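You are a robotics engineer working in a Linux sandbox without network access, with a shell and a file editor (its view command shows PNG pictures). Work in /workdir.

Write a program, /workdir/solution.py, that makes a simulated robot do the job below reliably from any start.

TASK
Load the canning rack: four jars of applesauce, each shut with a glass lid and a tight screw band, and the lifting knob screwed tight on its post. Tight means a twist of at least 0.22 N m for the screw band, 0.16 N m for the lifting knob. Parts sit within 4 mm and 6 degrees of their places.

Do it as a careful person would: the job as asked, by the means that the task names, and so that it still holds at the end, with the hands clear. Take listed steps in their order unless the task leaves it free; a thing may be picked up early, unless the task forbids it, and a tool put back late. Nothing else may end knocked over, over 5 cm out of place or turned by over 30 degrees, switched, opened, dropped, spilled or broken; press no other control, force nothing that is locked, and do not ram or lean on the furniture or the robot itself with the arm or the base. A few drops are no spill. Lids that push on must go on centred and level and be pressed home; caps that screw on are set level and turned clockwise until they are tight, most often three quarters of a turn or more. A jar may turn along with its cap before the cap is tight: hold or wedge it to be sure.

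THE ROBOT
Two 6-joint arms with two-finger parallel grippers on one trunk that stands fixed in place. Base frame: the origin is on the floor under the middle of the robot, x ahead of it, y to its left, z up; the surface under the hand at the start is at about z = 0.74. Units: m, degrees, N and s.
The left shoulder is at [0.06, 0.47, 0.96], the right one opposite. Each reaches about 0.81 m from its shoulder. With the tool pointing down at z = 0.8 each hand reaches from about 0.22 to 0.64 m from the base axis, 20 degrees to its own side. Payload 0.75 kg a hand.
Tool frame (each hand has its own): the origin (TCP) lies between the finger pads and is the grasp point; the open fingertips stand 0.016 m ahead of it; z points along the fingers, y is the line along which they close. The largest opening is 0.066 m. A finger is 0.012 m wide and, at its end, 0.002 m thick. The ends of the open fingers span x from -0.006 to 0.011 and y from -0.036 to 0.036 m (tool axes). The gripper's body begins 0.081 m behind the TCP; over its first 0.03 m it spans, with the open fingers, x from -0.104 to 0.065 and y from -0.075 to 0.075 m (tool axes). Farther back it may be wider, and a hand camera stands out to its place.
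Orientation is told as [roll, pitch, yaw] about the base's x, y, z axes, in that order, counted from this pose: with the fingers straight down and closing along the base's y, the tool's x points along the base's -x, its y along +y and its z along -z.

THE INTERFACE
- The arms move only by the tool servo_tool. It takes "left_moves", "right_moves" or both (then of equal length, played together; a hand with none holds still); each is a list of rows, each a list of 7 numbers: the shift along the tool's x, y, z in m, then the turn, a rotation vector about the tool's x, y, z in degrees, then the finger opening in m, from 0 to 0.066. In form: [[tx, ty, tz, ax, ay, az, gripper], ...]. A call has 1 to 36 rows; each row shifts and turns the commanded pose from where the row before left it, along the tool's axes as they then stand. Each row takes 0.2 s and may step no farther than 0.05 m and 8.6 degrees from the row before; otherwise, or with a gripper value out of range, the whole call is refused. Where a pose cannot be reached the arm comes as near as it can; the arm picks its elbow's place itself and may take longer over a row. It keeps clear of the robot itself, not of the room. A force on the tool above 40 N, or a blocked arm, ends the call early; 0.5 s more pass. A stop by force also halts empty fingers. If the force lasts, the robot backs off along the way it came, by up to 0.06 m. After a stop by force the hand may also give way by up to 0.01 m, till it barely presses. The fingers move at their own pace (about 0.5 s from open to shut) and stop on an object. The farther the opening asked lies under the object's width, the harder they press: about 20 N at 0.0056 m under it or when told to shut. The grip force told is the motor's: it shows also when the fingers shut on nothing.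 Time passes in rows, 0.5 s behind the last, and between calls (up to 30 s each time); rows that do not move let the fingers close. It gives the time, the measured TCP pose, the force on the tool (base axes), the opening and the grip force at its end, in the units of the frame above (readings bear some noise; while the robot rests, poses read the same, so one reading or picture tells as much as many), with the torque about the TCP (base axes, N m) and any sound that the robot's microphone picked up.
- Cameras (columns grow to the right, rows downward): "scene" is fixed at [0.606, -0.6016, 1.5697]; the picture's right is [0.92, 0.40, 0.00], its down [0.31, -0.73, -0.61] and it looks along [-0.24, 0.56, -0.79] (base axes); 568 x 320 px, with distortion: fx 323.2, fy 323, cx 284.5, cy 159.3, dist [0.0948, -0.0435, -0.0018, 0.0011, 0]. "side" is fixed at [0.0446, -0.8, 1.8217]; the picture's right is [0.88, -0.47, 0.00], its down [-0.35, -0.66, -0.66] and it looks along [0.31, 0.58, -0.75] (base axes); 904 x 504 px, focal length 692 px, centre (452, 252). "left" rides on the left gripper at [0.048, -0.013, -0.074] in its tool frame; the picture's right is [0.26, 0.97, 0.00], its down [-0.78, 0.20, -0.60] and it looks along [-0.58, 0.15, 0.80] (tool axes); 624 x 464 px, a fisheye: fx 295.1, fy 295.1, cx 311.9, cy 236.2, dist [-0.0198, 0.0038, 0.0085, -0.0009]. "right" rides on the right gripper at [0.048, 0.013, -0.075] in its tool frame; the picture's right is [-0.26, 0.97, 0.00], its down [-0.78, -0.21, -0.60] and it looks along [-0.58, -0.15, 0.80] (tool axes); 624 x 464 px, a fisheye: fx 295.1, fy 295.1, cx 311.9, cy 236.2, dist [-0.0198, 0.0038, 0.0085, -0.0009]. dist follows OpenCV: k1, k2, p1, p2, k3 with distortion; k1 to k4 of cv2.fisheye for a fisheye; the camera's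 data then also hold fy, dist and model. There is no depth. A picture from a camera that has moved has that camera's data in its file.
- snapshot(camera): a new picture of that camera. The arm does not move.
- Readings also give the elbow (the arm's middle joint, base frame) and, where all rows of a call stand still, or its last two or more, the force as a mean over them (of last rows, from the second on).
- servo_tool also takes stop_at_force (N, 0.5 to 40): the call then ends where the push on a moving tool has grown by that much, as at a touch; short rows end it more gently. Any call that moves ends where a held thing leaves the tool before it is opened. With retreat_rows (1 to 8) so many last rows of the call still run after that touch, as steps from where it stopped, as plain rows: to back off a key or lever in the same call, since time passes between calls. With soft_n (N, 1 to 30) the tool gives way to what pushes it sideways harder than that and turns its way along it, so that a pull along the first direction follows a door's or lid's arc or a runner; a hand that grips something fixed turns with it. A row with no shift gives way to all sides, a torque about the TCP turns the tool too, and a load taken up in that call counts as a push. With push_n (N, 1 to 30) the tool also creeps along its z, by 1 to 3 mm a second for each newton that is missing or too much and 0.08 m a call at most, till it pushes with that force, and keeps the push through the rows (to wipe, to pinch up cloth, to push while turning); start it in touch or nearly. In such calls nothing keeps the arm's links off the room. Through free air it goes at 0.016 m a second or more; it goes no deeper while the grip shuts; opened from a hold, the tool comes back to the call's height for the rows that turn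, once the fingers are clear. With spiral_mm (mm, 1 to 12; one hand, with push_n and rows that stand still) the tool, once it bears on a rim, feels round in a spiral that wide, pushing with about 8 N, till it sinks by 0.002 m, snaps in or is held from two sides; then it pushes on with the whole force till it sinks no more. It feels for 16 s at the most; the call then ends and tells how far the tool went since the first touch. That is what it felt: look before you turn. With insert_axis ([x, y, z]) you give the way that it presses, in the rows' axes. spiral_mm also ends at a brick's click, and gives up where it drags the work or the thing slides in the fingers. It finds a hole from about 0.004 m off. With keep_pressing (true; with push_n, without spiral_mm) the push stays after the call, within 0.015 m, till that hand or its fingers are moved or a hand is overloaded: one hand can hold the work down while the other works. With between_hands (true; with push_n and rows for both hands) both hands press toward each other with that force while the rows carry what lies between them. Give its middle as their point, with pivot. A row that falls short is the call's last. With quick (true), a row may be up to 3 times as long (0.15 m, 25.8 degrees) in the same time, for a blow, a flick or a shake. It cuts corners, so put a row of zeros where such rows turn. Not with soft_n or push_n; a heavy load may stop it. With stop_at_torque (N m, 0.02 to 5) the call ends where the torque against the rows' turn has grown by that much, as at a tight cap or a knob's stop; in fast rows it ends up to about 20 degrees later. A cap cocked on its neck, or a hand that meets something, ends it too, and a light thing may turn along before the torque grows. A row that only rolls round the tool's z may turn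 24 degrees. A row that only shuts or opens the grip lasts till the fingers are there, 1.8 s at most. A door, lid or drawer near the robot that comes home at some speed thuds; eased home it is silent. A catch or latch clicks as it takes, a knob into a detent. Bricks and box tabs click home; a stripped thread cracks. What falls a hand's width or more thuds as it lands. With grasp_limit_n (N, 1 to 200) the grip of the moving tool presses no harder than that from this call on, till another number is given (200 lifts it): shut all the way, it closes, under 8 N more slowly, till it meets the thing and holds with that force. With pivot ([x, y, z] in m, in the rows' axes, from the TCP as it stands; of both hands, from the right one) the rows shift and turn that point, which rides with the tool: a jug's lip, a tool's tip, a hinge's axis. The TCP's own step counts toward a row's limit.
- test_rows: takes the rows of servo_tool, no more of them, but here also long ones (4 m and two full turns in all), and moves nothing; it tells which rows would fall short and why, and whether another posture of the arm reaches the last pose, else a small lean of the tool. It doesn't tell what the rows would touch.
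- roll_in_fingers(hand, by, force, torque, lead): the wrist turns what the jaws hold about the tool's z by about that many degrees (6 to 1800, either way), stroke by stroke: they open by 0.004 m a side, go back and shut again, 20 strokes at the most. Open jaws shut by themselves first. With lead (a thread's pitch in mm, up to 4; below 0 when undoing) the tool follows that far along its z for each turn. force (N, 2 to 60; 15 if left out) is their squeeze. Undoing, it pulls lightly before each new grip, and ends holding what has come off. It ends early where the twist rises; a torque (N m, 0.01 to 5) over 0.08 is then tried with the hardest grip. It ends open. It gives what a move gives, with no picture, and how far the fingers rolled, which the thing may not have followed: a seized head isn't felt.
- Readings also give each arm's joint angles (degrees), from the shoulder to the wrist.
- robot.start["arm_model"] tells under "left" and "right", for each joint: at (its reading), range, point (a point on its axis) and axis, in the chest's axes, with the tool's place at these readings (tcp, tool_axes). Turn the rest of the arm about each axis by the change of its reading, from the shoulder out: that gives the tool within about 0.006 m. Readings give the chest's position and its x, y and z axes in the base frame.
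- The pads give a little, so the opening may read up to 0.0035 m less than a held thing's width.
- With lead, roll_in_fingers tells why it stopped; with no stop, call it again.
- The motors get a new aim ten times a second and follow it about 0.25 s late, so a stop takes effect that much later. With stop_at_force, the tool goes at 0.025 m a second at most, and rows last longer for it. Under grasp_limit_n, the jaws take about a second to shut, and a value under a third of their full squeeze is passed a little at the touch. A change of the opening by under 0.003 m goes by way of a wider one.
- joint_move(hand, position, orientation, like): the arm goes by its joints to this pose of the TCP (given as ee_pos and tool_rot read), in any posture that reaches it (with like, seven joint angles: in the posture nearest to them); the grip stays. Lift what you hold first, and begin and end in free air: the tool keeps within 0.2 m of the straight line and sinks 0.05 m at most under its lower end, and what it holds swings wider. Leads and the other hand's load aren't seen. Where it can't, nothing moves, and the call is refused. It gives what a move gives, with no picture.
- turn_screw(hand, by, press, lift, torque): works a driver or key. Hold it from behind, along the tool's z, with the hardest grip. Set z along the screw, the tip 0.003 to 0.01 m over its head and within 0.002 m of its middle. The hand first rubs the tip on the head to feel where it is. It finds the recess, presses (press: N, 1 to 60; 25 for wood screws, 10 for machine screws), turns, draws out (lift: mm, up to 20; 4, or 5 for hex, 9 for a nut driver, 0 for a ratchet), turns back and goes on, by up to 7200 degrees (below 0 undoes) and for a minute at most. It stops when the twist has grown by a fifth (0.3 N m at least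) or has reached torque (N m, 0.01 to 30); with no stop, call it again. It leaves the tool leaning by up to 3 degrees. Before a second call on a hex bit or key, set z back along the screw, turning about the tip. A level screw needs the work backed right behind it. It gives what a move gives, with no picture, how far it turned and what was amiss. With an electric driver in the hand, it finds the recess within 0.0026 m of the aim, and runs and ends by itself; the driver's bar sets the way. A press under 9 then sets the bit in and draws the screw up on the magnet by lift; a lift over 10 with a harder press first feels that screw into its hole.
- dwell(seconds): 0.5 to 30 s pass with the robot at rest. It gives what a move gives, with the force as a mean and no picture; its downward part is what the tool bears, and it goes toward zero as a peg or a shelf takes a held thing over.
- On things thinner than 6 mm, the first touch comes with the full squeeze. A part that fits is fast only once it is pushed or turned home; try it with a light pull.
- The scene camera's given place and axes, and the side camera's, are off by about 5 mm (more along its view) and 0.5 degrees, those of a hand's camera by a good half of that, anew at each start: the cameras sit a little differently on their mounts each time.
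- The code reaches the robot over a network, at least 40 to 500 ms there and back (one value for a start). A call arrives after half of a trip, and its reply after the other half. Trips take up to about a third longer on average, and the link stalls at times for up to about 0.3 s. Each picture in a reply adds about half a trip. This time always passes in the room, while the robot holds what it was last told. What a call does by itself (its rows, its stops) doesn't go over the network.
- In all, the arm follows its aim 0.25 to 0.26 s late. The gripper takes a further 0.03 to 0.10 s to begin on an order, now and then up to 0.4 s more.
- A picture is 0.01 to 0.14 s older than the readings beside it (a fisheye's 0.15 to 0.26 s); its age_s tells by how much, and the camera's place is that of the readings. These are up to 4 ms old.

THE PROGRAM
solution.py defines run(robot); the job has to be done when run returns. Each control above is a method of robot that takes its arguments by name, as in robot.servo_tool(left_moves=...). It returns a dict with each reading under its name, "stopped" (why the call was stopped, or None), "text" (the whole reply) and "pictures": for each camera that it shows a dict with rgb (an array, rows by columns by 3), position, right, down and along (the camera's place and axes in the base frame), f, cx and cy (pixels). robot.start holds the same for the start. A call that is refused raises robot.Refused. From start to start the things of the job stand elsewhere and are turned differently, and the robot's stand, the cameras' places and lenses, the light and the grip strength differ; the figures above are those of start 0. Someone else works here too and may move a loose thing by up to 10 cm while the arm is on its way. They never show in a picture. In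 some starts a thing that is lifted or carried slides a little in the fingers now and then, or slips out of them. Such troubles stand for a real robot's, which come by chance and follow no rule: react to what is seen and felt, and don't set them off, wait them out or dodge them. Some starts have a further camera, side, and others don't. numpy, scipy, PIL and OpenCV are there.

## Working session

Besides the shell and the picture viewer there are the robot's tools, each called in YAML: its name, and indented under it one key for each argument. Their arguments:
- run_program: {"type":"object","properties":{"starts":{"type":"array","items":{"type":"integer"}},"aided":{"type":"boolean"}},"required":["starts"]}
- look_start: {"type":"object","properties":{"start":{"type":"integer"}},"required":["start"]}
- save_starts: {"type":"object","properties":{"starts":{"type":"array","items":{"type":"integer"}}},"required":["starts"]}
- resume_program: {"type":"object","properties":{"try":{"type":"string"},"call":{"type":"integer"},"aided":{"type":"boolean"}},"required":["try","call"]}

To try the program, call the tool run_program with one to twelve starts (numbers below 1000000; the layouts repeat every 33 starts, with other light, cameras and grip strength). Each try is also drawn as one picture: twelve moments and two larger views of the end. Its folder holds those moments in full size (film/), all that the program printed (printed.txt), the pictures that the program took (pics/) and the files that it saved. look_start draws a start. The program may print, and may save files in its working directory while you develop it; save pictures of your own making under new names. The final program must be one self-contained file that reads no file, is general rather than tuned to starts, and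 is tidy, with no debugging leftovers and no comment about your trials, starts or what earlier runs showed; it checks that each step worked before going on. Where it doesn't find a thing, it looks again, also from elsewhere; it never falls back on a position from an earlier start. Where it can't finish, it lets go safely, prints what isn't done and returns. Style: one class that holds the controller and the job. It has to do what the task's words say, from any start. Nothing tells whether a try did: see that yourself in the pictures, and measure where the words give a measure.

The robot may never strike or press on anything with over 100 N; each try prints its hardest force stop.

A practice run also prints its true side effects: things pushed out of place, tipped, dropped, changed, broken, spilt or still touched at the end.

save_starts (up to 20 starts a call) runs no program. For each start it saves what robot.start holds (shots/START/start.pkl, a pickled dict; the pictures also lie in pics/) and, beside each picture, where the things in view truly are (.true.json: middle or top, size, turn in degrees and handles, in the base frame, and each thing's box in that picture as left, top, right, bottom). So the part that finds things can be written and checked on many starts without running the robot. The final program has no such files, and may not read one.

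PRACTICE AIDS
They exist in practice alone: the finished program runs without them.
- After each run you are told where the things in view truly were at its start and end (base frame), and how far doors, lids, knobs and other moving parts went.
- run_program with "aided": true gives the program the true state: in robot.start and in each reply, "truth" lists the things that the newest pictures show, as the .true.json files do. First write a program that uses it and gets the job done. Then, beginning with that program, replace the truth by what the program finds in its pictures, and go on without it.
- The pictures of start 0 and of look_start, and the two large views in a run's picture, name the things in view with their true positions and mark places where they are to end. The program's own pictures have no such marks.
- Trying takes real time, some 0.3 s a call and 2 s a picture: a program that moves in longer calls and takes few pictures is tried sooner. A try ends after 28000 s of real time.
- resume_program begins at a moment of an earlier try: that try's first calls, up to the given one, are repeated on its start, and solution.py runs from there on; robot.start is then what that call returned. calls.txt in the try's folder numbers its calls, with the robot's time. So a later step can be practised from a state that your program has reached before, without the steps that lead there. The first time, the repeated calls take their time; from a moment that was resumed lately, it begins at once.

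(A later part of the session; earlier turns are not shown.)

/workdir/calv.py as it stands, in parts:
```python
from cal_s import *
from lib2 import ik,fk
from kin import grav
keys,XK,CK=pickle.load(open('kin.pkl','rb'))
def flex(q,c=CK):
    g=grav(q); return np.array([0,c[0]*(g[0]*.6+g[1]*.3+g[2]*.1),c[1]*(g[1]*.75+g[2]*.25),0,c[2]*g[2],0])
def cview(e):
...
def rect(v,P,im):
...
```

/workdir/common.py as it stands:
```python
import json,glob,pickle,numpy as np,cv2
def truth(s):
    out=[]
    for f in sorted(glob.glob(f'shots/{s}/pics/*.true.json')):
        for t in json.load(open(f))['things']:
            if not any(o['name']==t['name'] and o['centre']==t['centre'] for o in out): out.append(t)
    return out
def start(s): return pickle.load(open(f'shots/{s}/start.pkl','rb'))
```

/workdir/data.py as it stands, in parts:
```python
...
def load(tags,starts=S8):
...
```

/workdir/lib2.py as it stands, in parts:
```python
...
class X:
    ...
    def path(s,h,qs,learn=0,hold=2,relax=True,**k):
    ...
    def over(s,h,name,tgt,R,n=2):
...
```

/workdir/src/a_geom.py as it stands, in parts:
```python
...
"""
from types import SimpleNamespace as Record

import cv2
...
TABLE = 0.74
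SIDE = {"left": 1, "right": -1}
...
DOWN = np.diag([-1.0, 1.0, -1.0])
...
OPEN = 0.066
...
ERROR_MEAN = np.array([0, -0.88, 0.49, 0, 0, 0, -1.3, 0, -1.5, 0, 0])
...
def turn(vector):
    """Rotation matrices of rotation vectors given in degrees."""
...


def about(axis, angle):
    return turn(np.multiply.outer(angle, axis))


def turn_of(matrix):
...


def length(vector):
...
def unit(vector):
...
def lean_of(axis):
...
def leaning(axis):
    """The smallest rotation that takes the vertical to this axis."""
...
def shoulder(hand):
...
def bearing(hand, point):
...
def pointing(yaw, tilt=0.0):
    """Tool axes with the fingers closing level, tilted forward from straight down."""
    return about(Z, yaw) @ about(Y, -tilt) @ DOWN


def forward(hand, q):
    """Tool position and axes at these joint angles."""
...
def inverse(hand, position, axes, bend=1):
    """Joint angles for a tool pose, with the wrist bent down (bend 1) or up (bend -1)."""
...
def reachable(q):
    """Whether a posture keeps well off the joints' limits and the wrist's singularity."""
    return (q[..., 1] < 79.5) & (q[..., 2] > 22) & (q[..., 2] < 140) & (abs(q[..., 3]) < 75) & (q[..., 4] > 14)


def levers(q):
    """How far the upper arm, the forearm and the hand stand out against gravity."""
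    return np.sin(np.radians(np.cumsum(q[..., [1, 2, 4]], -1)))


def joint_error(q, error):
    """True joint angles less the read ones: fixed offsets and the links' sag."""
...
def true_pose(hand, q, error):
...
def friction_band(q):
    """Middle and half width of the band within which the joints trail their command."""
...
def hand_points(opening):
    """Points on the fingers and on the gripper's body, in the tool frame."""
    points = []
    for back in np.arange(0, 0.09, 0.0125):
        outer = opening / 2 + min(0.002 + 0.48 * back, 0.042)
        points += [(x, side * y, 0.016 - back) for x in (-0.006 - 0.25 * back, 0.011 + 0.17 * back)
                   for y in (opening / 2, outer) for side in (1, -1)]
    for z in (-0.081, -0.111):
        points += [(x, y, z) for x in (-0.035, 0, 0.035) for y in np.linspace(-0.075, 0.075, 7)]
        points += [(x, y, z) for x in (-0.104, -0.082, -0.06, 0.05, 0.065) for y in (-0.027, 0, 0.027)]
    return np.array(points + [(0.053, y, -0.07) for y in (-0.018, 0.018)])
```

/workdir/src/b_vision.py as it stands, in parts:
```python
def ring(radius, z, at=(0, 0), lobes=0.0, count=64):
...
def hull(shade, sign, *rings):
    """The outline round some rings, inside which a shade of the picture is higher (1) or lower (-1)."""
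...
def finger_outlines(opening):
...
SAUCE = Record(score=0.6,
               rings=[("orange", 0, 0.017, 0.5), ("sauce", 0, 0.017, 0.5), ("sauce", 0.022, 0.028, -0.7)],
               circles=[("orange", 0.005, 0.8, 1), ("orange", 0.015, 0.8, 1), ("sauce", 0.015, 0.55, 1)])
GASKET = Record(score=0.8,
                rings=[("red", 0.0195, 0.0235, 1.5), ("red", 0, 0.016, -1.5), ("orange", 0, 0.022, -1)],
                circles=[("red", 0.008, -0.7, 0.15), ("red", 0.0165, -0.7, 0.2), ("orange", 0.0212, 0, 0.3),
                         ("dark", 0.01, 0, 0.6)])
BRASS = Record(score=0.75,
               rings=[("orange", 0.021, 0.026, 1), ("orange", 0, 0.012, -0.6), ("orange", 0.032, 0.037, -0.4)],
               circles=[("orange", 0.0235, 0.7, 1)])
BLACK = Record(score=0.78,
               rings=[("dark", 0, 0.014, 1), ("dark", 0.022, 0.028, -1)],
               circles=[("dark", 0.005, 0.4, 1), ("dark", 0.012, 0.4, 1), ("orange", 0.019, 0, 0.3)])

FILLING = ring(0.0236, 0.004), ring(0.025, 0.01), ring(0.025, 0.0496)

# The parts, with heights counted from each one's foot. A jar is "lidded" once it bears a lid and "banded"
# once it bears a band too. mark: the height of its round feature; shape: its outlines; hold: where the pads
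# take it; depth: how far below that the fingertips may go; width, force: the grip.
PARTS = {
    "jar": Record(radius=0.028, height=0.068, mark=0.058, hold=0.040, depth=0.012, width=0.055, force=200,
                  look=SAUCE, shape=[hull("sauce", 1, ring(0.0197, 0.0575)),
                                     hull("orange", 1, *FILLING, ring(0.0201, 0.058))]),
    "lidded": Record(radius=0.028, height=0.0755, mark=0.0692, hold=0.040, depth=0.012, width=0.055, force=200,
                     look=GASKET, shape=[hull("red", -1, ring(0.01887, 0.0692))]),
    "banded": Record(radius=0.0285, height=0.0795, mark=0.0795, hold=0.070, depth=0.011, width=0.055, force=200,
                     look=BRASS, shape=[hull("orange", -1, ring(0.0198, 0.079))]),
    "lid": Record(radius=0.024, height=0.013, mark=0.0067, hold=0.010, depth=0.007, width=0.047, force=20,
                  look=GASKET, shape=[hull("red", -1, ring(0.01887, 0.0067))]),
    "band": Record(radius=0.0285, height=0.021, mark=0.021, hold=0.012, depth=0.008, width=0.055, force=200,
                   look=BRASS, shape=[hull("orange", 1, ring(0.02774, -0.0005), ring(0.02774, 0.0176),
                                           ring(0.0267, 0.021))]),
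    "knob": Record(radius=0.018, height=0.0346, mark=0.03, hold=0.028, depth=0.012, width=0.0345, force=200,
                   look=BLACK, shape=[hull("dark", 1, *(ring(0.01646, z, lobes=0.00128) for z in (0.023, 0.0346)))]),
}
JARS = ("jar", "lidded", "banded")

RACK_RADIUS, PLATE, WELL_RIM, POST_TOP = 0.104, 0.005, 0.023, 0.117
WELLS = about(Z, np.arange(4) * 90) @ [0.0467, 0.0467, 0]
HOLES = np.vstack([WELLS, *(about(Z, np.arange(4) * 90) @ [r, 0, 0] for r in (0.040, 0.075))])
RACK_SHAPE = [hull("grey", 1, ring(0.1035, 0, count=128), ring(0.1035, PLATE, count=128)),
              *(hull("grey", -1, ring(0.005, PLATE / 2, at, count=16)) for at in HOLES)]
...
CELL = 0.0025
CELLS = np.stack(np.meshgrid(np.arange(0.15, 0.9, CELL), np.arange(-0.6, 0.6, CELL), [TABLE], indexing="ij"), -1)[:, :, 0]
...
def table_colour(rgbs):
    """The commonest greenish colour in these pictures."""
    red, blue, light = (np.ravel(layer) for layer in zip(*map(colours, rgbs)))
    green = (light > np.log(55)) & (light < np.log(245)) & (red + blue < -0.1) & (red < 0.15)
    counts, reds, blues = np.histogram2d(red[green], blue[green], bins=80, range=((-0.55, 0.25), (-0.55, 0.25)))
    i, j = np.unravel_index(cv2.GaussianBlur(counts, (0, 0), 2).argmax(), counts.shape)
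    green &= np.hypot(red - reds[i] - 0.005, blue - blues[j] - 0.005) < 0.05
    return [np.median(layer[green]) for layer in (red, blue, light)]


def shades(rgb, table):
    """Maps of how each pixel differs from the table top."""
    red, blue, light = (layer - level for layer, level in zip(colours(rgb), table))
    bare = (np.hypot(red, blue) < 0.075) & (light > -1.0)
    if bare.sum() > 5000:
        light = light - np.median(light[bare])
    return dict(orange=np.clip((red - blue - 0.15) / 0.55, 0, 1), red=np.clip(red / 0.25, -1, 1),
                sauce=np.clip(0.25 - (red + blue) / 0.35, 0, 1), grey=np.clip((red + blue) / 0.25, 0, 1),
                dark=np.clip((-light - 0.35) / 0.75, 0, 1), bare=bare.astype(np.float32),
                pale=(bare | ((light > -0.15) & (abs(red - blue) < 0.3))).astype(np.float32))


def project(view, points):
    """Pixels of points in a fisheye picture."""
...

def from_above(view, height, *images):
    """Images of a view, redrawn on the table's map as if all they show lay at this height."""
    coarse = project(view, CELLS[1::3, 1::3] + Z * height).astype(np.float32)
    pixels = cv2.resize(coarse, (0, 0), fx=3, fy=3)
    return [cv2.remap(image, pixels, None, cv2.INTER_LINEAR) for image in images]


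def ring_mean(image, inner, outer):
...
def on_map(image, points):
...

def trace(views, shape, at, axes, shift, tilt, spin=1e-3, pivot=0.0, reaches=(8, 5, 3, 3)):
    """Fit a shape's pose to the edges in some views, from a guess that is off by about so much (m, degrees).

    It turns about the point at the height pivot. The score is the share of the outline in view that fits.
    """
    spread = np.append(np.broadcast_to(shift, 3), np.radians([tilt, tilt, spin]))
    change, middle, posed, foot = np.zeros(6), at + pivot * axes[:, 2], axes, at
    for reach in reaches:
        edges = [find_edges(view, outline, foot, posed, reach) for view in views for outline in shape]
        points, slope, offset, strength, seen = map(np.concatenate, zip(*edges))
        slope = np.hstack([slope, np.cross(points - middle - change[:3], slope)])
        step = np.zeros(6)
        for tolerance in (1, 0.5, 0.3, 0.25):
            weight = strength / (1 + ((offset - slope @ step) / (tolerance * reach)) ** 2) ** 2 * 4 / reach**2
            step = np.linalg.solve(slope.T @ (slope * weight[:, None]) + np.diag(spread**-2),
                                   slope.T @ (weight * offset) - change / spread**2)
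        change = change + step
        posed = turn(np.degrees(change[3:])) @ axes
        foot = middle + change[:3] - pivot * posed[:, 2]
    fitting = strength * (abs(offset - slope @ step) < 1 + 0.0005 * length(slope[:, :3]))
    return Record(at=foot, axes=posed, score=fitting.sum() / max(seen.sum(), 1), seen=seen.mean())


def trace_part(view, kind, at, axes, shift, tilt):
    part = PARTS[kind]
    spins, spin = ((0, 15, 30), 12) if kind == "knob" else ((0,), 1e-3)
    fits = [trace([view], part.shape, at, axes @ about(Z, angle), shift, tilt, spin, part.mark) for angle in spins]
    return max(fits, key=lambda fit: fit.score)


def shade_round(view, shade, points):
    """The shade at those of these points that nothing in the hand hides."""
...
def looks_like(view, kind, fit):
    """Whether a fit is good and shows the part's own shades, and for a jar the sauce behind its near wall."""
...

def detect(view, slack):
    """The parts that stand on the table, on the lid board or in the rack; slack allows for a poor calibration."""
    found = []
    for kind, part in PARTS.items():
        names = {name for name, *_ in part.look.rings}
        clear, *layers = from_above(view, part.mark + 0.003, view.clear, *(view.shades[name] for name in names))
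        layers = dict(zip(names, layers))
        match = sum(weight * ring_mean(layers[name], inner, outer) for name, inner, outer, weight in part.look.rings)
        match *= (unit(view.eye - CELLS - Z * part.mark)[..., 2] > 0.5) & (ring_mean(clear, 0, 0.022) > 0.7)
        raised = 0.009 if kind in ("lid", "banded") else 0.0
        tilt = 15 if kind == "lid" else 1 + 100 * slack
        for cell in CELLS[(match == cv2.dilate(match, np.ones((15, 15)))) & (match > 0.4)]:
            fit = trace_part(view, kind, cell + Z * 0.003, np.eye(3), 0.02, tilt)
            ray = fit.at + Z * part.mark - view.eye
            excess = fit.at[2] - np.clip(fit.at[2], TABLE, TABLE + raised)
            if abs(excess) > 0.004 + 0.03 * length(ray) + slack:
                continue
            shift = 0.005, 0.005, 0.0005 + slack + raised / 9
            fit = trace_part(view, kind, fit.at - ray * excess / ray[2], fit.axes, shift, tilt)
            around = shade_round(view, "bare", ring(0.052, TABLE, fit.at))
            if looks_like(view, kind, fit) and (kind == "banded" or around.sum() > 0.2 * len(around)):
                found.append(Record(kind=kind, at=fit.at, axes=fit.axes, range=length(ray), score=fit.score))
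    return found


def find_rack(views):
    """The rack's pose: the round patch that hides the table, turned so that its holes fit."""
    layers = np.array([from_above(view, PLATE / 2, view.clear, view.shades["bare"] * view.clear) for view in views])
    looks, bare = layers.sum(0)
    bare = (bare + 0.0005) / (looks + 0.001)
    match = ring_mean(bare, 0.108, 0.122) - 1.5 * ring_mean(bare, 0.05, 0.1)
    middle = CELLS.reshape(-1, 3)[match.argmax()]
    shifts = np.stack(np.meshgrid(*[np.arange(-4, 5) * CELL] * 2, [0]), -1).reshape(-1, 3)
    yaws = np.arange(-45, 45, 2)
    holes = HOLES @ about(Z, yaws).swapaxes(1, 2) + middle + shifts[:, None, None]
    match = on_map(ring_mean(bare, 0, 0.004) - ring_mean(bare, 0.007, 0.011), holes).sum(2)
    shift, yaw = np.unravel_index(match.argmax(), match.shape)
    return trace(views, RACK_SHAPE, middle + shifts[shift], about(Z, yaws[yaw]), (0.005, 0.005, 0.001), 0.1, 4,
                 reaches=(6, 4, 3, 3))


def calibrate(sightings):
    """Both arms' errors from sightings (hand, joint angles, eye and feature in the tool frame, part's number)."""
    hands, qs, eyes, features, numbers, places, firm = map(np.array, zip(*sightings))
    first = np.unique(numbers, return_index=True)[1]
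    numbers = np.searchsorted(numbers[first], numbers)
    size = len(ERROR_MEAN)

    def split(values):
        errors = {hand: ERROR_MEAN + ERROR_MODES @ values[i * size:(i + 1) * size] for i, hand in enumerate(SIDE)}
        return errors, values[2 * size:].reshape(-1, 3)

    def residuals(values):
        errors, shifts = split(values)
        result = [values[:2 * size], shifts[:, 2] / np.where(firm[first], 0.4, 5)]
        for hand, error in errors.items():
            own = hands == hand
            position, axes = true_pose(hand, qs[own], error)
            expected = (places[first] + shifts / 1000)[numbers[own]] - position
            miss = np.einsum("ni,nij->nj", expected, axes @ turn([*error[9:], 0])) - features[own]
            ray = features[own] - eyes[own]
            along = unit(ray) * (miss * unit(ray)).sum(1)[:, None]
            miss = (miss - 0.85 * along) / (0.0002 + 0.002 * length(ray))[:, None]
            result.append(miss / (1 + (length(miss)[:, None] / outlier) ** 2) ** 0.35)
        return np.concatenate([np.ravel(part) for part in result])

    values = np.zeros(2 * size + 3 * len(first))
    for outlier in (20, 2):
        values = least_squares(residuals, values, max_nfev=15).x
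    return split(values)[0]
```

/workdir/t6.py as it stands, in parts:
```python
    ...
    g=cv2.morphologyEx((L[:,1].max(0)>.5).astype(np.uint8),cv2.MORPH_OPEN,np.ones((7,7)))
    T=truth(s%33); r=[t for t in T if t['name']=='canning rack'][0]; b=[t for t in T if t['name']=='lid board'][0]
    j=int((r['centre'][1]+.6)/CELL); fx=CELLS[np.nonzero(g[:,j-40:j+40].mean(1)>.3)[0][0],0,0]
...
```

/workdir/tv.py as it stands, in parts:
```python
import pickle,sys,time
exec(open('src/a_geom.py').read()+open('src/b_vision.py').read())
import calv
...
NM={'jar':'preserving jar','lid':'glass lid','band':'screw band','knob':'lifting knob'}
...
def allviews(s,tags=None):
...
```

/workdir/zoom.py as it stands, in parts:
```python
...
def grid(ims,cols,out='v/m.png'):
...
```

View /workdir/v/m.png

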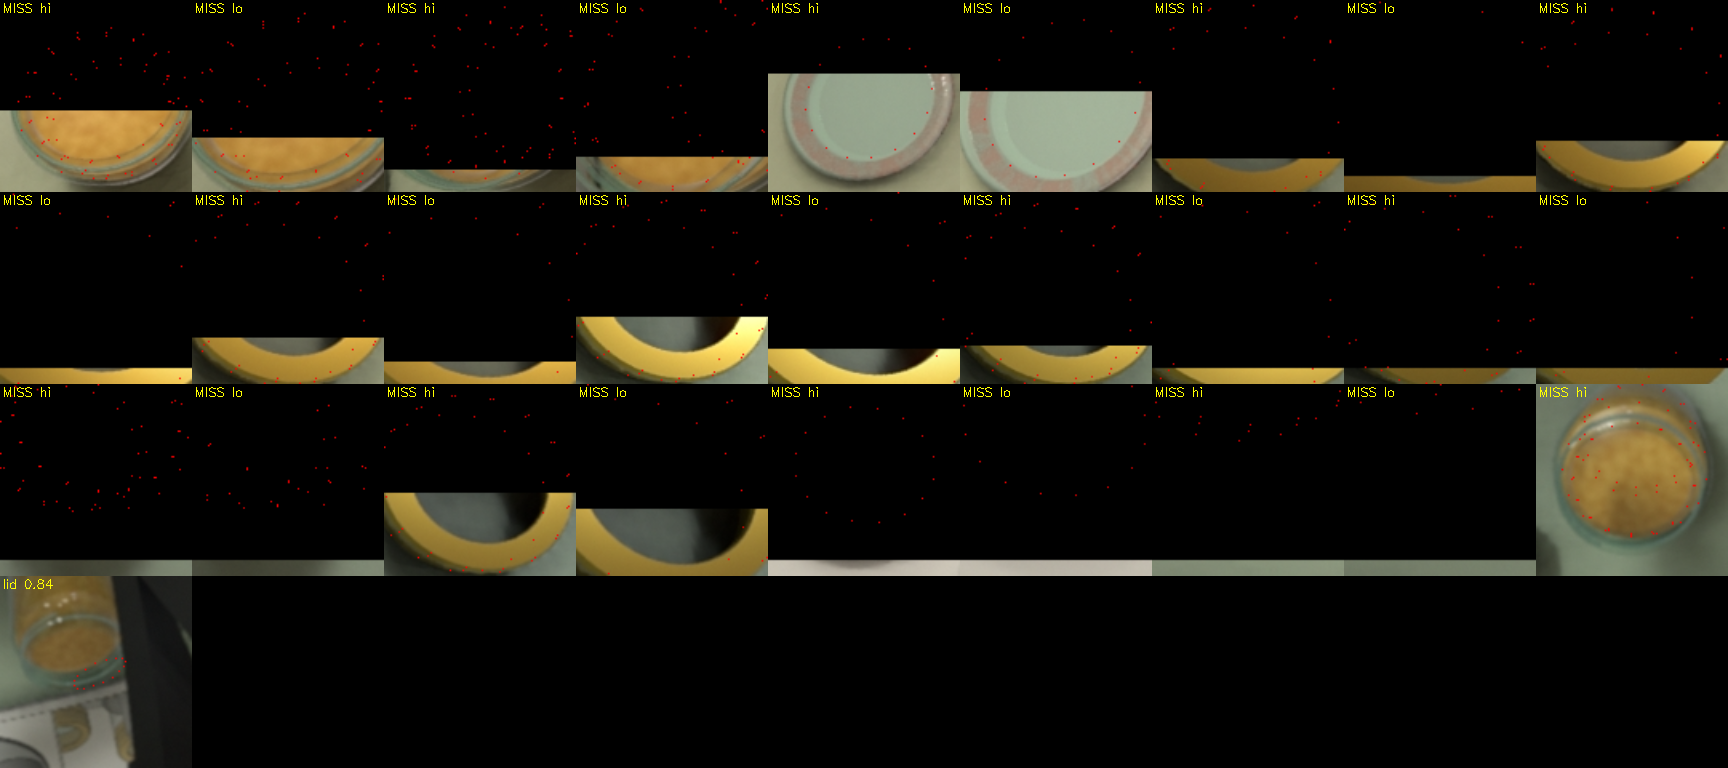

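```bash
cd /workdir; python - <<'E'
s=open('t6.py').read()
s=s.replace("T=truth(s%33);","T=pickle.load(open(f'runs/023_start{s}/T.pkl','rb'));").replace("b=[t for t in T if t['name']=='lid board'][0]","b=([t for t in T if t['name']=='lid board']+[r])[0]")
open('t6.py','w').write(s)
E
python t6.py; python - <<'E'
import sys; sys.path.insert(0,'/workdir')
from common import truth
from collections import Counter
import os; os.chdir('/workdir')
print([ (s,[Counter(t['name'] for t in truth(s))[n] for n in('preserving jar','glass lid','screw band','lifting knob','lid board')]) for s in range(33) if [Counter(t['name'] for t in truth(s))[n] for n in('preserving jar','glass lid','screw band','lifting knob','lid board')]!=[4,4,4,1,1]])
print(Counter(t['name'] for s in range(33) for t in truth(s)))
E
```

```text
6 rack [0.523, 0.019] -92.0 front-rack -0.233 board [ 0.01 -0.19] 96.0 minx 0.040
10 rack [0.541, 0.099] -86.0 front-rack -0.253 board [-0.03 -0.17] 90.0 minx 0.047
14 rack [0.54, 0.05] -95.0 front-rack -0.252 board [-0.01 -0.17] 93.0 minx 0.051
18 rack [0.471, -0.042] -91.0 front-rack -0.231 board [-0.01 -0.17] 90.0 minx 0.054
22 rack [0.501, -0.053] -85.0 front-rack -0.261 board [-0.04 -0.18] 89.0 minx 0.050
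26 rack [0.535, 0.006] -90.0 front-rack -0.247 board [-0.04 -0.17] 93.0 minx 0.050
30 rack [0.469, -0.047] -91.0 front-rack -0.229 board [-0.01 -0.16] 89.0 minx 0.041
1 rack [0.534, -0.001] -90.0 front-rack -0.246 board [-0.07 -0.21] 82.0 minx 0.045
[(3, [4, 4, 4, 1, 0]), (5, [4, 4, 4, 1, 0]), (8, [4, 4, 4, 1, 0]), (9, [4, 4, 4, 1, 0]), (11, [4, 4, 4, 1, 0]), (12, [4, 4, 4, 1, 0]), (14, [4, 4, 4, 1, 0]), (16, [4, 4, 4, 1, 0]), (17, [4, 4, 4, 1, 0]), (23, [4, 4, 4, 1, 0]), (24, [4, 4, 4, 1, 0]), (27, [4, 4, 4, 1, 0])]
Counter({'preserving jar': 132, 'glass lid': 132, 'screw band': 132, 'canning rack': 33, 'lifting knob': 33, 'gear head': 31, 'lid board': 21, 'motor unit': 14})
```

View /workdir/v/m.png

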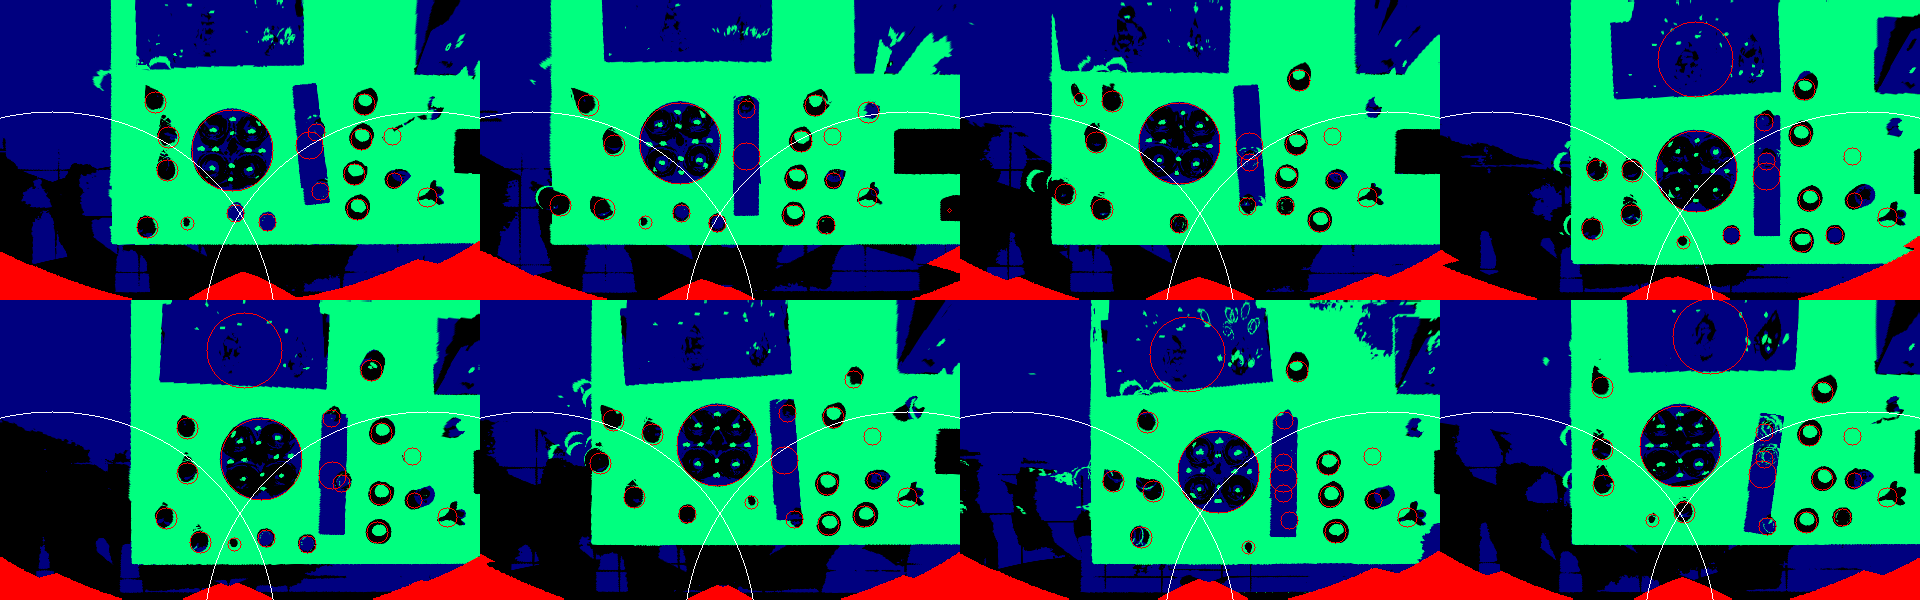

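```bash
cd /workdir; cat > t7.py <<'E'
from tv import *
ims=[]
for s in calv.S8[:6]:
    T=pickle.load(open(f'runs/023_start{s}/T.pkl','rb')); 
    m=[t for t in T if t['name']=='motor unit'][0]
    if s==204: print([(t['name'],t['centre'],t['size']) for t in T if t['name'] not in NM.values()])
    V=[v for e,v in allviews(s,('survey',)) if v.hand=='right']
    for v in V[:3:2]:
        u,w=np.clip(project(v,np.array(m['centre'])),0,[620,460]).astype(int)
        im=cv2.copyMakeBorder(cv2.cvtColor(np.asarray(v.rgb),4),200,200,200,200,0)[w+80:w+320,u+80:u+320]
        b=cv2.copyMakeBorder((np.dstack([v.shades['pale']*.5,v.shades['bare'],v.shades['dark']])*255).astype(np.uint8),200,200,200,200,0)[w+80:w+320,u+80:u+320]
        ims.append(np.vstack([im,b]))
grid(ims,6)
E
python t7.py
```

```text
[('canning rack', [0.523, 0.019, 0.798], [0.208, 0.208, 0.117]), ('lid board', [0.535, -0.175, 0.744], [0.07, 0.3, 0.008]), ('gear head', [0.448, -0.385, 0.766], [0.044, 0.044, 0.052]), ('mashing paddle', [0.405, -0.468, 0.757], [0.052, 0.06, 0.034]), ('motor unit', [0.558, -0.38, 0.8], [0.048, 0.048, 0.12])]
```

View /workdir/v/m.png

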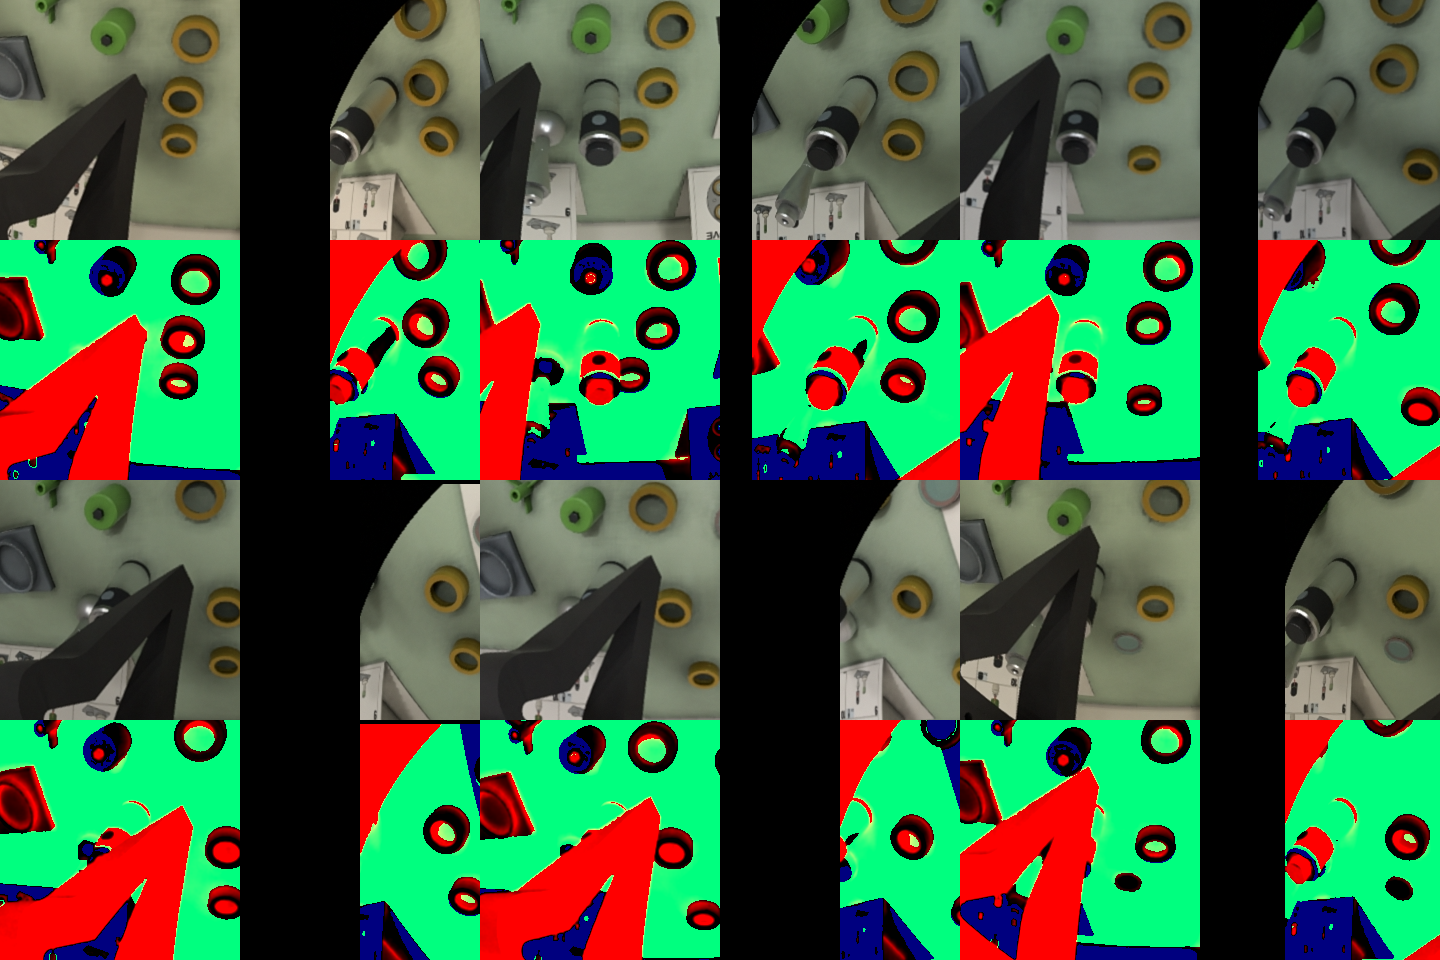

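```bash
cd /workdir; for f in exp7 exp9 exp12; do echo "# $f"; cat $f.py | cut -c1-330; done; for r in 017_start1 022_start1; do python - <<E
import pickle
L=pickle.load(open('runs/$r/log.pkl','rb'))
out=[]
for e in L:
    if e['kind']=='servo_tool':
        h='right' if 'right_moves' in e['args'] else 'left'; m=e['args'][h+'_moves']; a=sum(r[5] for r in m)
        if abs(a)>1 and m[0][6]<.01 and abs(m[0][3])<1e-9: out.append('%d:%.2f/%d%s'%(a,e['r'][h+'_wrist_torque'][2],e['r'][h+'_joint angles'][6],'S' if e['r']['stopped'] else ''))
print('$r',*out)
print([e['r']['stopped'] for e in L if e['kind']!='snap' and e['r']['stopped']][:2])
E
done; ls runs/022_start1
```

```text
# exp7
def main(x):
    h='right'; x.snap(h,'s')
    def sh(tag):
        x.snap(h,tag); r=x.r; b=x.thing(B,[.369,-.01]); j=x.thing(J,[.369,-.01])
        print(tag,r['right_ee_pos'],r['right_tool_rot'][2],r['right_contact_force'],'T',r['right_wrist_torque'][2],'b',b['centre'],b['yaw'],b['tilt'],'j',j['centre'],j['yaw'],j['tilt'],'rel',(j['yaw']-b['yaw'])%360)
    sh('0'); print(x.r['right_joint angles'])
    x.cmd[h]=(x.cmd[h][0],x.cmd[h][1])
    for i in range(4):
        x.call('servo_tool',right_moves=[[0,0,0.0002,0,0,20,0]]*2); sh('cw')
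    x.extra()
    x.call('servo_tool',right_moves=[[0,0,-0.002,0,0,0,0]]+[[0,0,0,0,0,0,.066]]*3+[[0,0,0,0,0,-20,.066]]*15+[[0,0,0.002,0,0,0,.066]]+[[0,0,0,0,0,0,0]]*3); sh('regrip')
    for i in range(5):
        x.call('servo_tool',right_moves=[[0,0,0.0002,0,0,20,0]]*3); sh('cw')
    x.call('servo_tool',right_moves=[[0,0,-0.002,0,0,0,0]]+[[0,0,0,0,0,0,.066]]*3+[[0,0,0,0,0,-20,.066]]*8+[[0,0,0.002,0,0,0,.066]]+[[0,0,0,0,0,0,0]]*3); sh('regrip')
    x.sync(h); p,R=x.pose(h); x.move(h,p+Z*.02,R); sh('lift')
    x.move(h,p+Z*.12,R); sh('lift')
# exp9
def main(x):
    x.park('left'); C=np.array([.534,-.001])
    for h,j,w in (('right',[.368,-.01],[.047,-.047]),('left',[.681,.195],[.047,.047]),('left',[.525,.194],[-.047,-.047]),('left',[.437,.19],[-.047,.047])):
        w=C+w
        t=max(np.degrees(np.arccos(-reach(h,[*p,.79],zs=(0,.1))[2,2])) for p in (j,w)); print('tilt',t)
        x.pick(h,J,j,.787,down(azim(h,j),t),hover=.07,force=200)
        R=down(azim(h,w),t); x.move(h,[*w,.92],R,step=.03); x.move(h,[*w,.84],R,learn=.8); x.snap(h,'above well')
        x.over(h,J,[*w,.803],R); p=x.pose(h)[0]; x.move(h,p-Z*.024,R,step=.006); x.snap(h,'in'); x.show(h,'in',J,RK)
        x.jaw(h,.066); x.move(h,x.pose(h)[0]+Z*.05-R[:,2]*.05,R); x.snap(h,'left'); x.show(h,'out',J); C=x.at(RK,C)[:2]
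        x.move(h,x.pose(h)[0]+Z*.05,R)
        if h=='right': x.park(h)
    h='left'; x.snap(h,'loaded')
# exp12
def main(x):
    h='left'; C=[.496,.112]
    def sh(tag):
        x.snap(h,tag); r=x.r; b=x.thing(K,C); j=x.thing(RK,C)
        print(tag,r['left_ee_pos'],r['left_joint angles'][6],r['left_contact_force'],'T',r['left_wrist_torque'][2],r['left_grip_width'],'k',b['centre'][2],b['yaw'],'r',j['centre'][:2],j['yaw'],'rel',(j['yaw']-b['yaw'])%360)
    sh('0'); x.call('servo_tool',left_moves=[[0,0,-0.008,0,0,0,0]]*2+[[0,0,0,0,0,0,0]]); sh('ease')
    for k in range(6):
        for i in range(2):
            r=x.call('servo_tool',left_moves=[[0,0,0.0,0,0,16,0]]*10,stop_at_torque=.15); sh('cw')
            if r['stopped']: break
        if r['stopped']: break
        x.call('servo_tool',left_moves=[[0,0,0,0,0,0,.05]]*1+[[0,0,0,0,0,-20,.05]]*16+[[0,0,0,0,0,0,0]]*2)
    for i in range(5): x.call('servo_tool',left_moves=[[0,0,0.0,0,0,2.5,0]]*2); sh('cw5')
017_start1 10:0.04/9 10:0.06/19 10:0.08/29 10:0.07/39 10:0.26/48 10:0.52/57 10:0.66/66 10:0.27/78 10:0.03/89 10:-0.04/98S
['stopped in row 2 (right hand): the held thing left the tool; the commanded pose is now the measured one']
022_start1 160:0.00/-9 160:0.05/-169 160:0.06/-9 160:0.06/-169 160:0.03/-9 160:0.05/-169 160:0.03/-9 160:0.03/-169 160:-0.30/61S 5:0.28/59 5:0.31/54 5:0.34/49 5:0.52/44 5:0.57/40
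['stopped in row 8 (left hand): the torque grew by the amount asked; the commanded pose is now the measured one']
calls.txt
film
film.png
log.pkl
pics
printed.txt
solution.py
```

View /workdir/runs/022_start1/film.png

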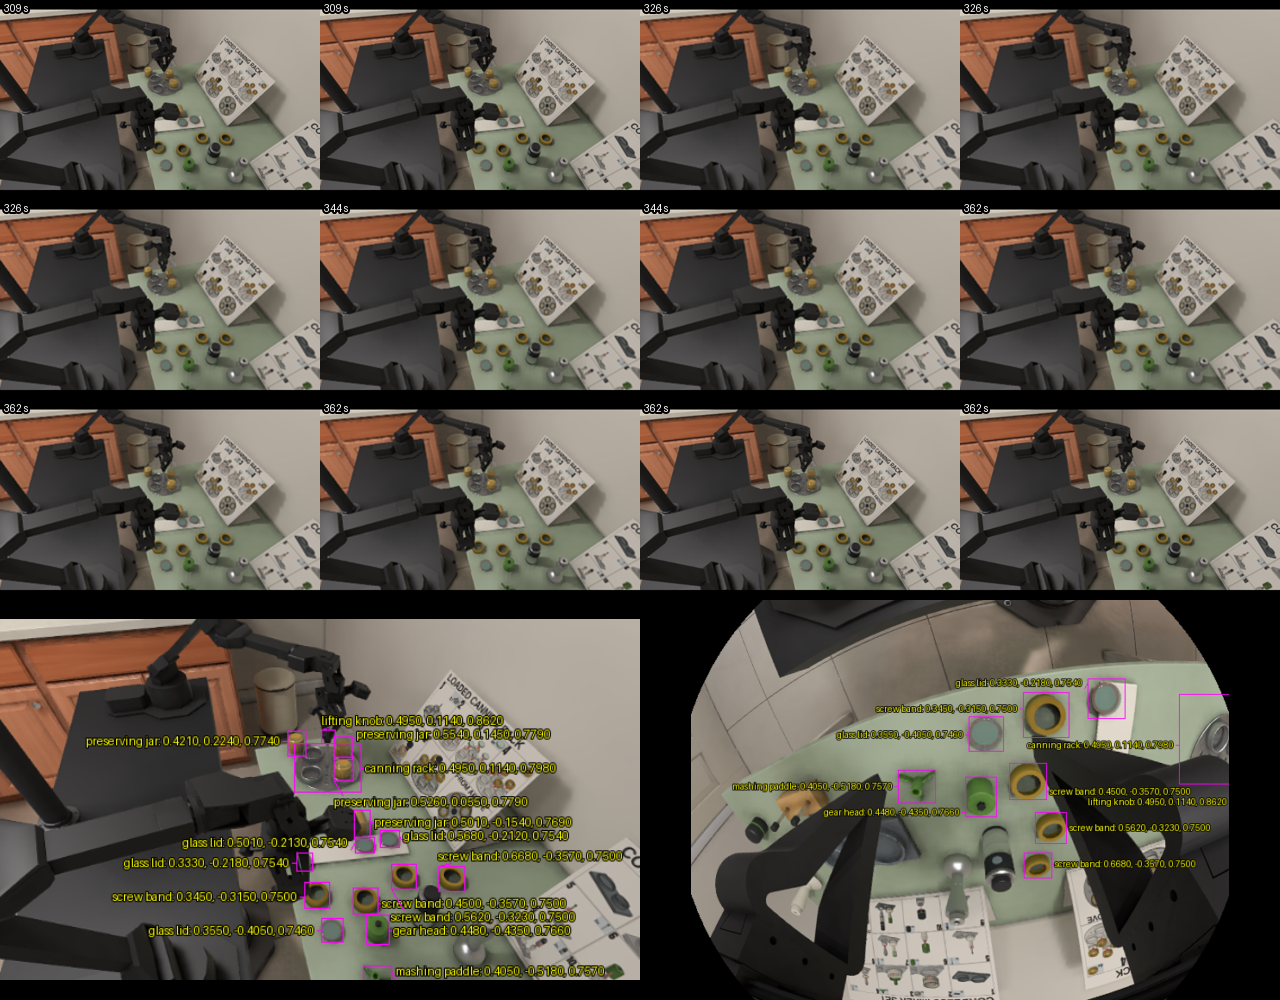

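```bash
cd /workdir; python - <<'E'
s=open('src/a_geom.py').read()
s=s.replace('''from types import SimpleNamespace as Record
''','''from itertools import product
from types import SimpleNamespace as Record
''')
s=s.replace('''def levers(q):''','''def tipped(hand, position, axes, angle):
    """These axes, tilted further away from the shoulder."""
    return about(about(Z, bearing(hand, position)) @ -Y, angle) @ axes


def within_reach(hand, position, axes):
    """These axes, tipped as far as the arm needs to get there."""
    options = tipped(hand, position, axes, np.arange(70))
    return options[np.argmax(inverse(hand, position, options)[:, 2] > 20)]


def levers(q):''')
s=s.replace("(abs(q[..., 3]) < 75) & (q[..., 4] > 14)","(abs(q[..., 3]) < 70) & (q[..., 4] > 12)")
s=s.replace('''    return np.array(points + [(0.053, y, -0.07) for y in (-0.018, 0.018)])
''','''    points += product((-0.035, 0.035), (-0.03, 0, 0.03), (-0.14, -0.17, -0.2, -0.23))
    return np.array(points + [(0.053, y, -0.07) for y in (-0.018, 0.018)])


def placed(points, position, axes):
    """Points of a frame, for each of its poses."""
    return points @ axes.swapaxes(-1, -2) + position[..., None, :]
''')
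s=s.replace('''    return turn(np.multiply.outer(angle, axis))''','''    return turn(np.multiply.outer(angle, axis))''')
s=s.replace("return about(Z, yaw) @ about(Y, -tilt) @ DOWN","return about(Z, yaw) @ about(-Y, tilt) @ DOWN")
open('src/a_geom.py','w').write(s)

s=open('src/b_vision.py').read()
a=s.index("FILLING = "); b=s.index("RACK_RADIUS, PLATE")
s=s[:a]+'''FILLING = ring(0.0236, 0.004), ring(0.025, 0.01), ring(0.025, 0.0496)
BAND = np.vstack([ring(0.02774, -0.0005), ring(0.02774, 0.0176), ring(0.0267, 0.021)])
BAND_HOLE = hull("orange", -1, ring(0.0198, 0.079))
SHUT_JAR = hull("orange", 1, *FILLING, BAND + Z * 0.0585)

# The parts, with heights counted from each one's foot. A jar is "lidded" once it bears a lid, "banded" once it
# bears a band too and "shut" once that is tight. mark: the height of its round feature; shape: its outlines;
# hold: where the pads take it; depth: how far below that the fingertips may go; width: what the grip then reads.
PARTS = {
    "jar": Record(radius=0.028, height=0.068, mark=0.058, hold=0.040, depth=0.012, width=0.055, look=SAUCE,
                  shape=[hull("sauce", 1, ring(0.0197, 0.0575)), hull("orange", 1, *FILLING, ring(0.0201, 0.058))]),
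    "lidded": Record(radius=0.028, height=0.0755, mark=0.0692, hold=0.040, depth=0.012, width=0.055, look=GASKET,
                     shape=[hull("red", -1, ring(0.01887, 0.0692))]),
    "banded": Record(radius=0.0285, height=0.0795, mark=0.0795, hold=0.040, depth=0.012, width=0.055, look=BRASS,
                     shape=[BAND_HOLE]),
    "shut": Record(radius=0.0285, height=0.0795, mark=0.0795, hold=0.070, depth=0.011, width=0.055, look=BRASS,
                   shape=[BAND_HOLE, SHUT_JAR]),
    "lid": Record(radius=0.024, height=0.013, mark=0.0067, hold=0.010, depth=0.008, width=0.047, look=GASKET,
                  shape=[hull("red", -1, ring(0.01887, 0.0067))]),
    "band": Record(radius=0.0285, height=0.021, mark=0.021, hold=0.012, depth=0.009, width=0.055, look=BRASS,
                   shape=[hull("orange", 1, BAND)]),
    "knob": Record(radius=0.018, height=0.0346, mark=0.03, hold=0.028, depth=0.012, width=0.034, look=BLACK,
                   shape=[hull("dark", 1, *(ring(0.01646, z, lobes=0.00128) for z in (0.023, 0.0346)))]),
}
JARS = ("jar", "lidded", "banded", "shut")

'''+s[b:]
s=s.replace("pale=(bare | ((light > -0.15) & (abs(red - blue) < 0.3))).astype(np.float32))","pale=(bare | ((light > -0.15) & (red + blue > 0) & (abs(red - blue) < 0.3))).astype(np.float32))")
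s=s.replace('''def from_above(''','''def hide(view, points):
    """Mark what lies inside the outline round these points as hidden."""
    outline = cv2.convexHull(project(view, points).round().astype(np.int32))
    cv2.fillPoly(view.clear, [outline], 0)


def hide_fingers(view, opening):
    """Mark the fingers as hidden in a view that is given in the tool frame."""
    for finger in finger_outlines(opening):
        corners = project(view, finger.points)
        outer, inner = 9 * corners[0] - 8 * corners[1], 9 * corners[3] - 8 * corners[2]
        outline = [np.vstack([outer, corners, inner, [outer[0], inner[1]]]).round().astype(np.int32)]
        cv2.fillPoly(view.clear, outline, 0)
        cv2.polylines(view.clear, outline, True, 0, 9)


def envelope(thing, margin=0.0):
    part = PARTS[thing.kind]
    rings = [ring(part.radius + margin, z, count=16) for z in (0, part.height)]
    return placed(np.vstack(rings), thing.at, thing.axes)


def from_above(''')
a=s.index("def detect"); b=s.index("def find_rack")
s=s[:a]+'''def detect(view, slack):
    """The parts that stand on the table, on the lid board or in the rack; slack allows for a poor calibration."""
    found = []
    for kind in ("jar", "lidded", "banded", "lid", "band", "knob"):
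        part = PARTS[kind]
        names = {name for name, *_ in part.look.rings}
        clear, *layers = from_above(view, part.mark + 0.003, view.clear, *(view.shades[name] for name in names))
        layers = dict(zip(names, layers))
        match = sum(weight * ring_mean(layers[name], inner, outer) for name, inner, outer, weight in part.look.rings)
        match *= (unit(view.eye - CELLS - Z * part.mark)[..., 2] > 0.5) & (ring_mean(clear, 0, 0.022) > 0.7)
        raised = 0.009 if kind in ("lid", "banded") else 0.0
        tilt = 15 if part.look is GASKET else 1 + 100 * slack
        for cell in CELLS[(match == cv2.dilate(match, np.ones((15, 15)))) & (match > 0.4)]:
            fit = trace_part(view, kind, cell + Z * 0.003, np.eye(3), 0.02, tilt)
            mark = fit.at + fit.axes[:, 2] * part.mark
            ray, height = mark - view.eye, mark[2] - part.mark - TABLE
            excess = height - np.clip(height, 0, raised)
            if abs(excess) > 0.004 + 0.03 * length(ray) + slack:
                continue
            shift = 0.005, 0.005, 0.0005 + slack + raised / 9
            fit = trace_part(view, kind, fit.at - ray * excess / ray[2], fit.axes, shift, tilt)
            around = shade_round(view, "bare", ring(0.052, TABLE, fit.at))
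            if looks_like(view, kind, fit) and (kind == "banded" or around.sum() > 0.2 * len(around)):
                mark = fit.at + fit.axes[:, 2] * part.mark
                axes = leaning(fit.axes[:, 2]) if kind == "lid" else np.eye(3)
                found.append(Record(kind=kind, at=mark - axes[:, 2] * part.mark, axes=axes, range=length(ray),
                                    lean=lean_of(fit.axes[:, 2]), view=view, sightings=1))
    return found


def disc(at, radius):
    return length((CELLS - at)[..., :2]) < radius


def find_obstacles(views, unexplained):
    """Upright cylinders (x, y, radius, top) that hold whatever hides the table from all sides over these cells."""
    tops = np.zeros(unexplained.shape, np.float32)
    floors = [cv2.erode(view.shades["pale"], np.ones((4, 4))) * view.clear for view in views]
    for height in np.arange(0.04, 0.15, 0.015):
        looks, through = np.sum([from_above(view, height, view.clear, floor) for view, floor in zip(views, floors)], 0)
        solid = ring_mean(np.float32((looks > 2.5) & (through < 0.5)), 0, 0.006) > 0.95
        tops[solid & unexplained] = height + 0.01
    tops = cv2.dilate(tops, np.ones((3, 3)))[::3, ::3]
    return [(x, y, 0.012, z + top) for (x, y, z), top in zip(CELLS[::3, ::3][tops > 0], tops[tops > 0])]


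'''+s[b:]
a=s.index("def calibrate"); b=s.index("    size = len(ERROR_MEAN)")
s=s[:a]+'''def calibrate(sightings):
    """Both arms' errors: those with which the sightings of each part agree best."""
    places, records = [], []
    for found in sorted(sightings, key=lambda found: found.range):
        view, mark = found.view, found.at + found.axes[:, 2] * PARTS[found.kind].mark
        same = [i for i, (kind, at) in enumerate(places) if kind == found.kind and length((at - mark)[:2]) < 0.04]
        if not same:
            places.append((found.kind, np.append(mark[:2], TABLE + PARTS[found.kind].mark)))
        position, axes = view.tool
        records.append((view.hand, view.q, (view.eye - position) @ axes, (mark - position) @ axes,
                        same[0] if same else len(places) - 1))
    hands, qs, eyes, features, numbers = map(np.array, zip(*records))
    kinds, places = map(np.array, zip(*places))
'''+s[b:]
s=s.replace("np.where(firm[first], 0.4, 5)",'np.where(kinds == "lid", 5, 0.4)').replace("(places[first] + shifts / 1000)","(places + shifts / 1000)").replace("3 * len(first)","places.size")
open('src/b_vision.py','w').write(s)
E
cat > src/c_job.py <<'E'


# Poses are given for the left hand and mirrored for the right one. A viewpoint is x, y, z, tilt and turn outward.
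PARK = np.array([0.27, 0.42, 1.0])
VIEWPOINTS = [(0.33, 0.40, 0.98, 0, 0), (0.48, 0.38, 1.0, 10, 0), (0.62, 0.26, 0.98, 35, 0), (0.45, 0.24, 0.95, 0, 45),
              (0.50, 0.06, 1.0, 25, 0), (0.34, 0.02, 0.98, 0, 60), (0.40, 0.17, 0.93, 0, -50)]
# Where a thing lies in the tool frame when the camera looks at it: ahead of the fingers, or beside what they hold.
AHEAD, BESIDE = np.array([0, 0, 0.07]), np.array([0.035, 0, 0.07])
# The stances in which a hand may hold a thing: turns from the arm's bearing, and tilts.
YAWS, TILTS = np.meshgrid(np.arange(-80, 81, 10), np.arange(0, 51, 5))
UPRIGHT_REACH = 0.56
WRIST_RANGE = 160
# The twists (N m) read at the wrist, friction included, that leave a band and the knob safely tight.
BAND_TWIST, KNOB_TWIST = 0.37, 0.30


def grip_pose(kind, at, axes, yaw, tilt):
    """The tool pose that holds a part in this stance."""
    part = PARTS[kind]
    tool = axes @ pointing(yaw, tilt)
    sin, cos = np.sin(np.radians(tilt)), np.cos(np.radians(tilt))
    lead = 0.002 * (kind == "lid") + 0.007 * sin
    point = np.stack([lead, 0 * lead, 0.016 - (part.depth - (0.011 - lead) * sin) / cos], -1)
    return at + part.hold * axes[:, 2] - (tool @ point[..., None])[..., 0], tool


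def jaws_for(kind):
    return min(OPEN, PARTS[kind].width + 0.018)


def top_of(thing):
    return thing.at + Z * PARTS[thing.kind].height


def seat(base, offset, sink, cost=0.0):
    """A place for a part's foot, which goes with its base; the part sinks so far into it."""
    return Record(base=base, offset=offset, sink=sink, cost=cost)


def on_table(at, cost=0.0):
    return seat(Record(kind="table", at=at, axes=np.eye(3)), np.zeros(3), 0.003, cost)


def place_of(goal):
    return goal.base.at + goal.base.axes @ goal.offset


def distance_to_line(points, start, end):
    share = np.clip((points - start) @ (end - start) / ((end - start) @ (end - start) + 1e-12), 0, 1)
    return length((points - start - share[..., None] * (end - start))[..., :2])


class CanningJob:
    """The controller and the job. A step that cannot go on raises RuntimeError."""

    def __init__(self, robot):
        self.robot, self.reading = robot, robot.start
        self.arms = {hand: Record(error=ERROR_MEAN, opening=OPEN, held=None, parked=False) for hand in SIDE}
        for hand, arm in self.arms.items():
            picture = robot.start["pictures"][hand]
            position, axes = forward(hand, self.joints(hand))
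            arm.camera = Record(eye=(picture["position"] - position) @ axes, dist=np.array(picture["dist"]),
                                axes=axes.T @ np.transpose([picture[name] for name in ("right", "down", "along")]),
                                focal=np.array([picture["f"], picture["fy"]]),
                                centre=np.array([picture["cx"], picture["cy"]]))
            self.resync(hand)
        self.things, self.obstacles, self.rack = [], [], None
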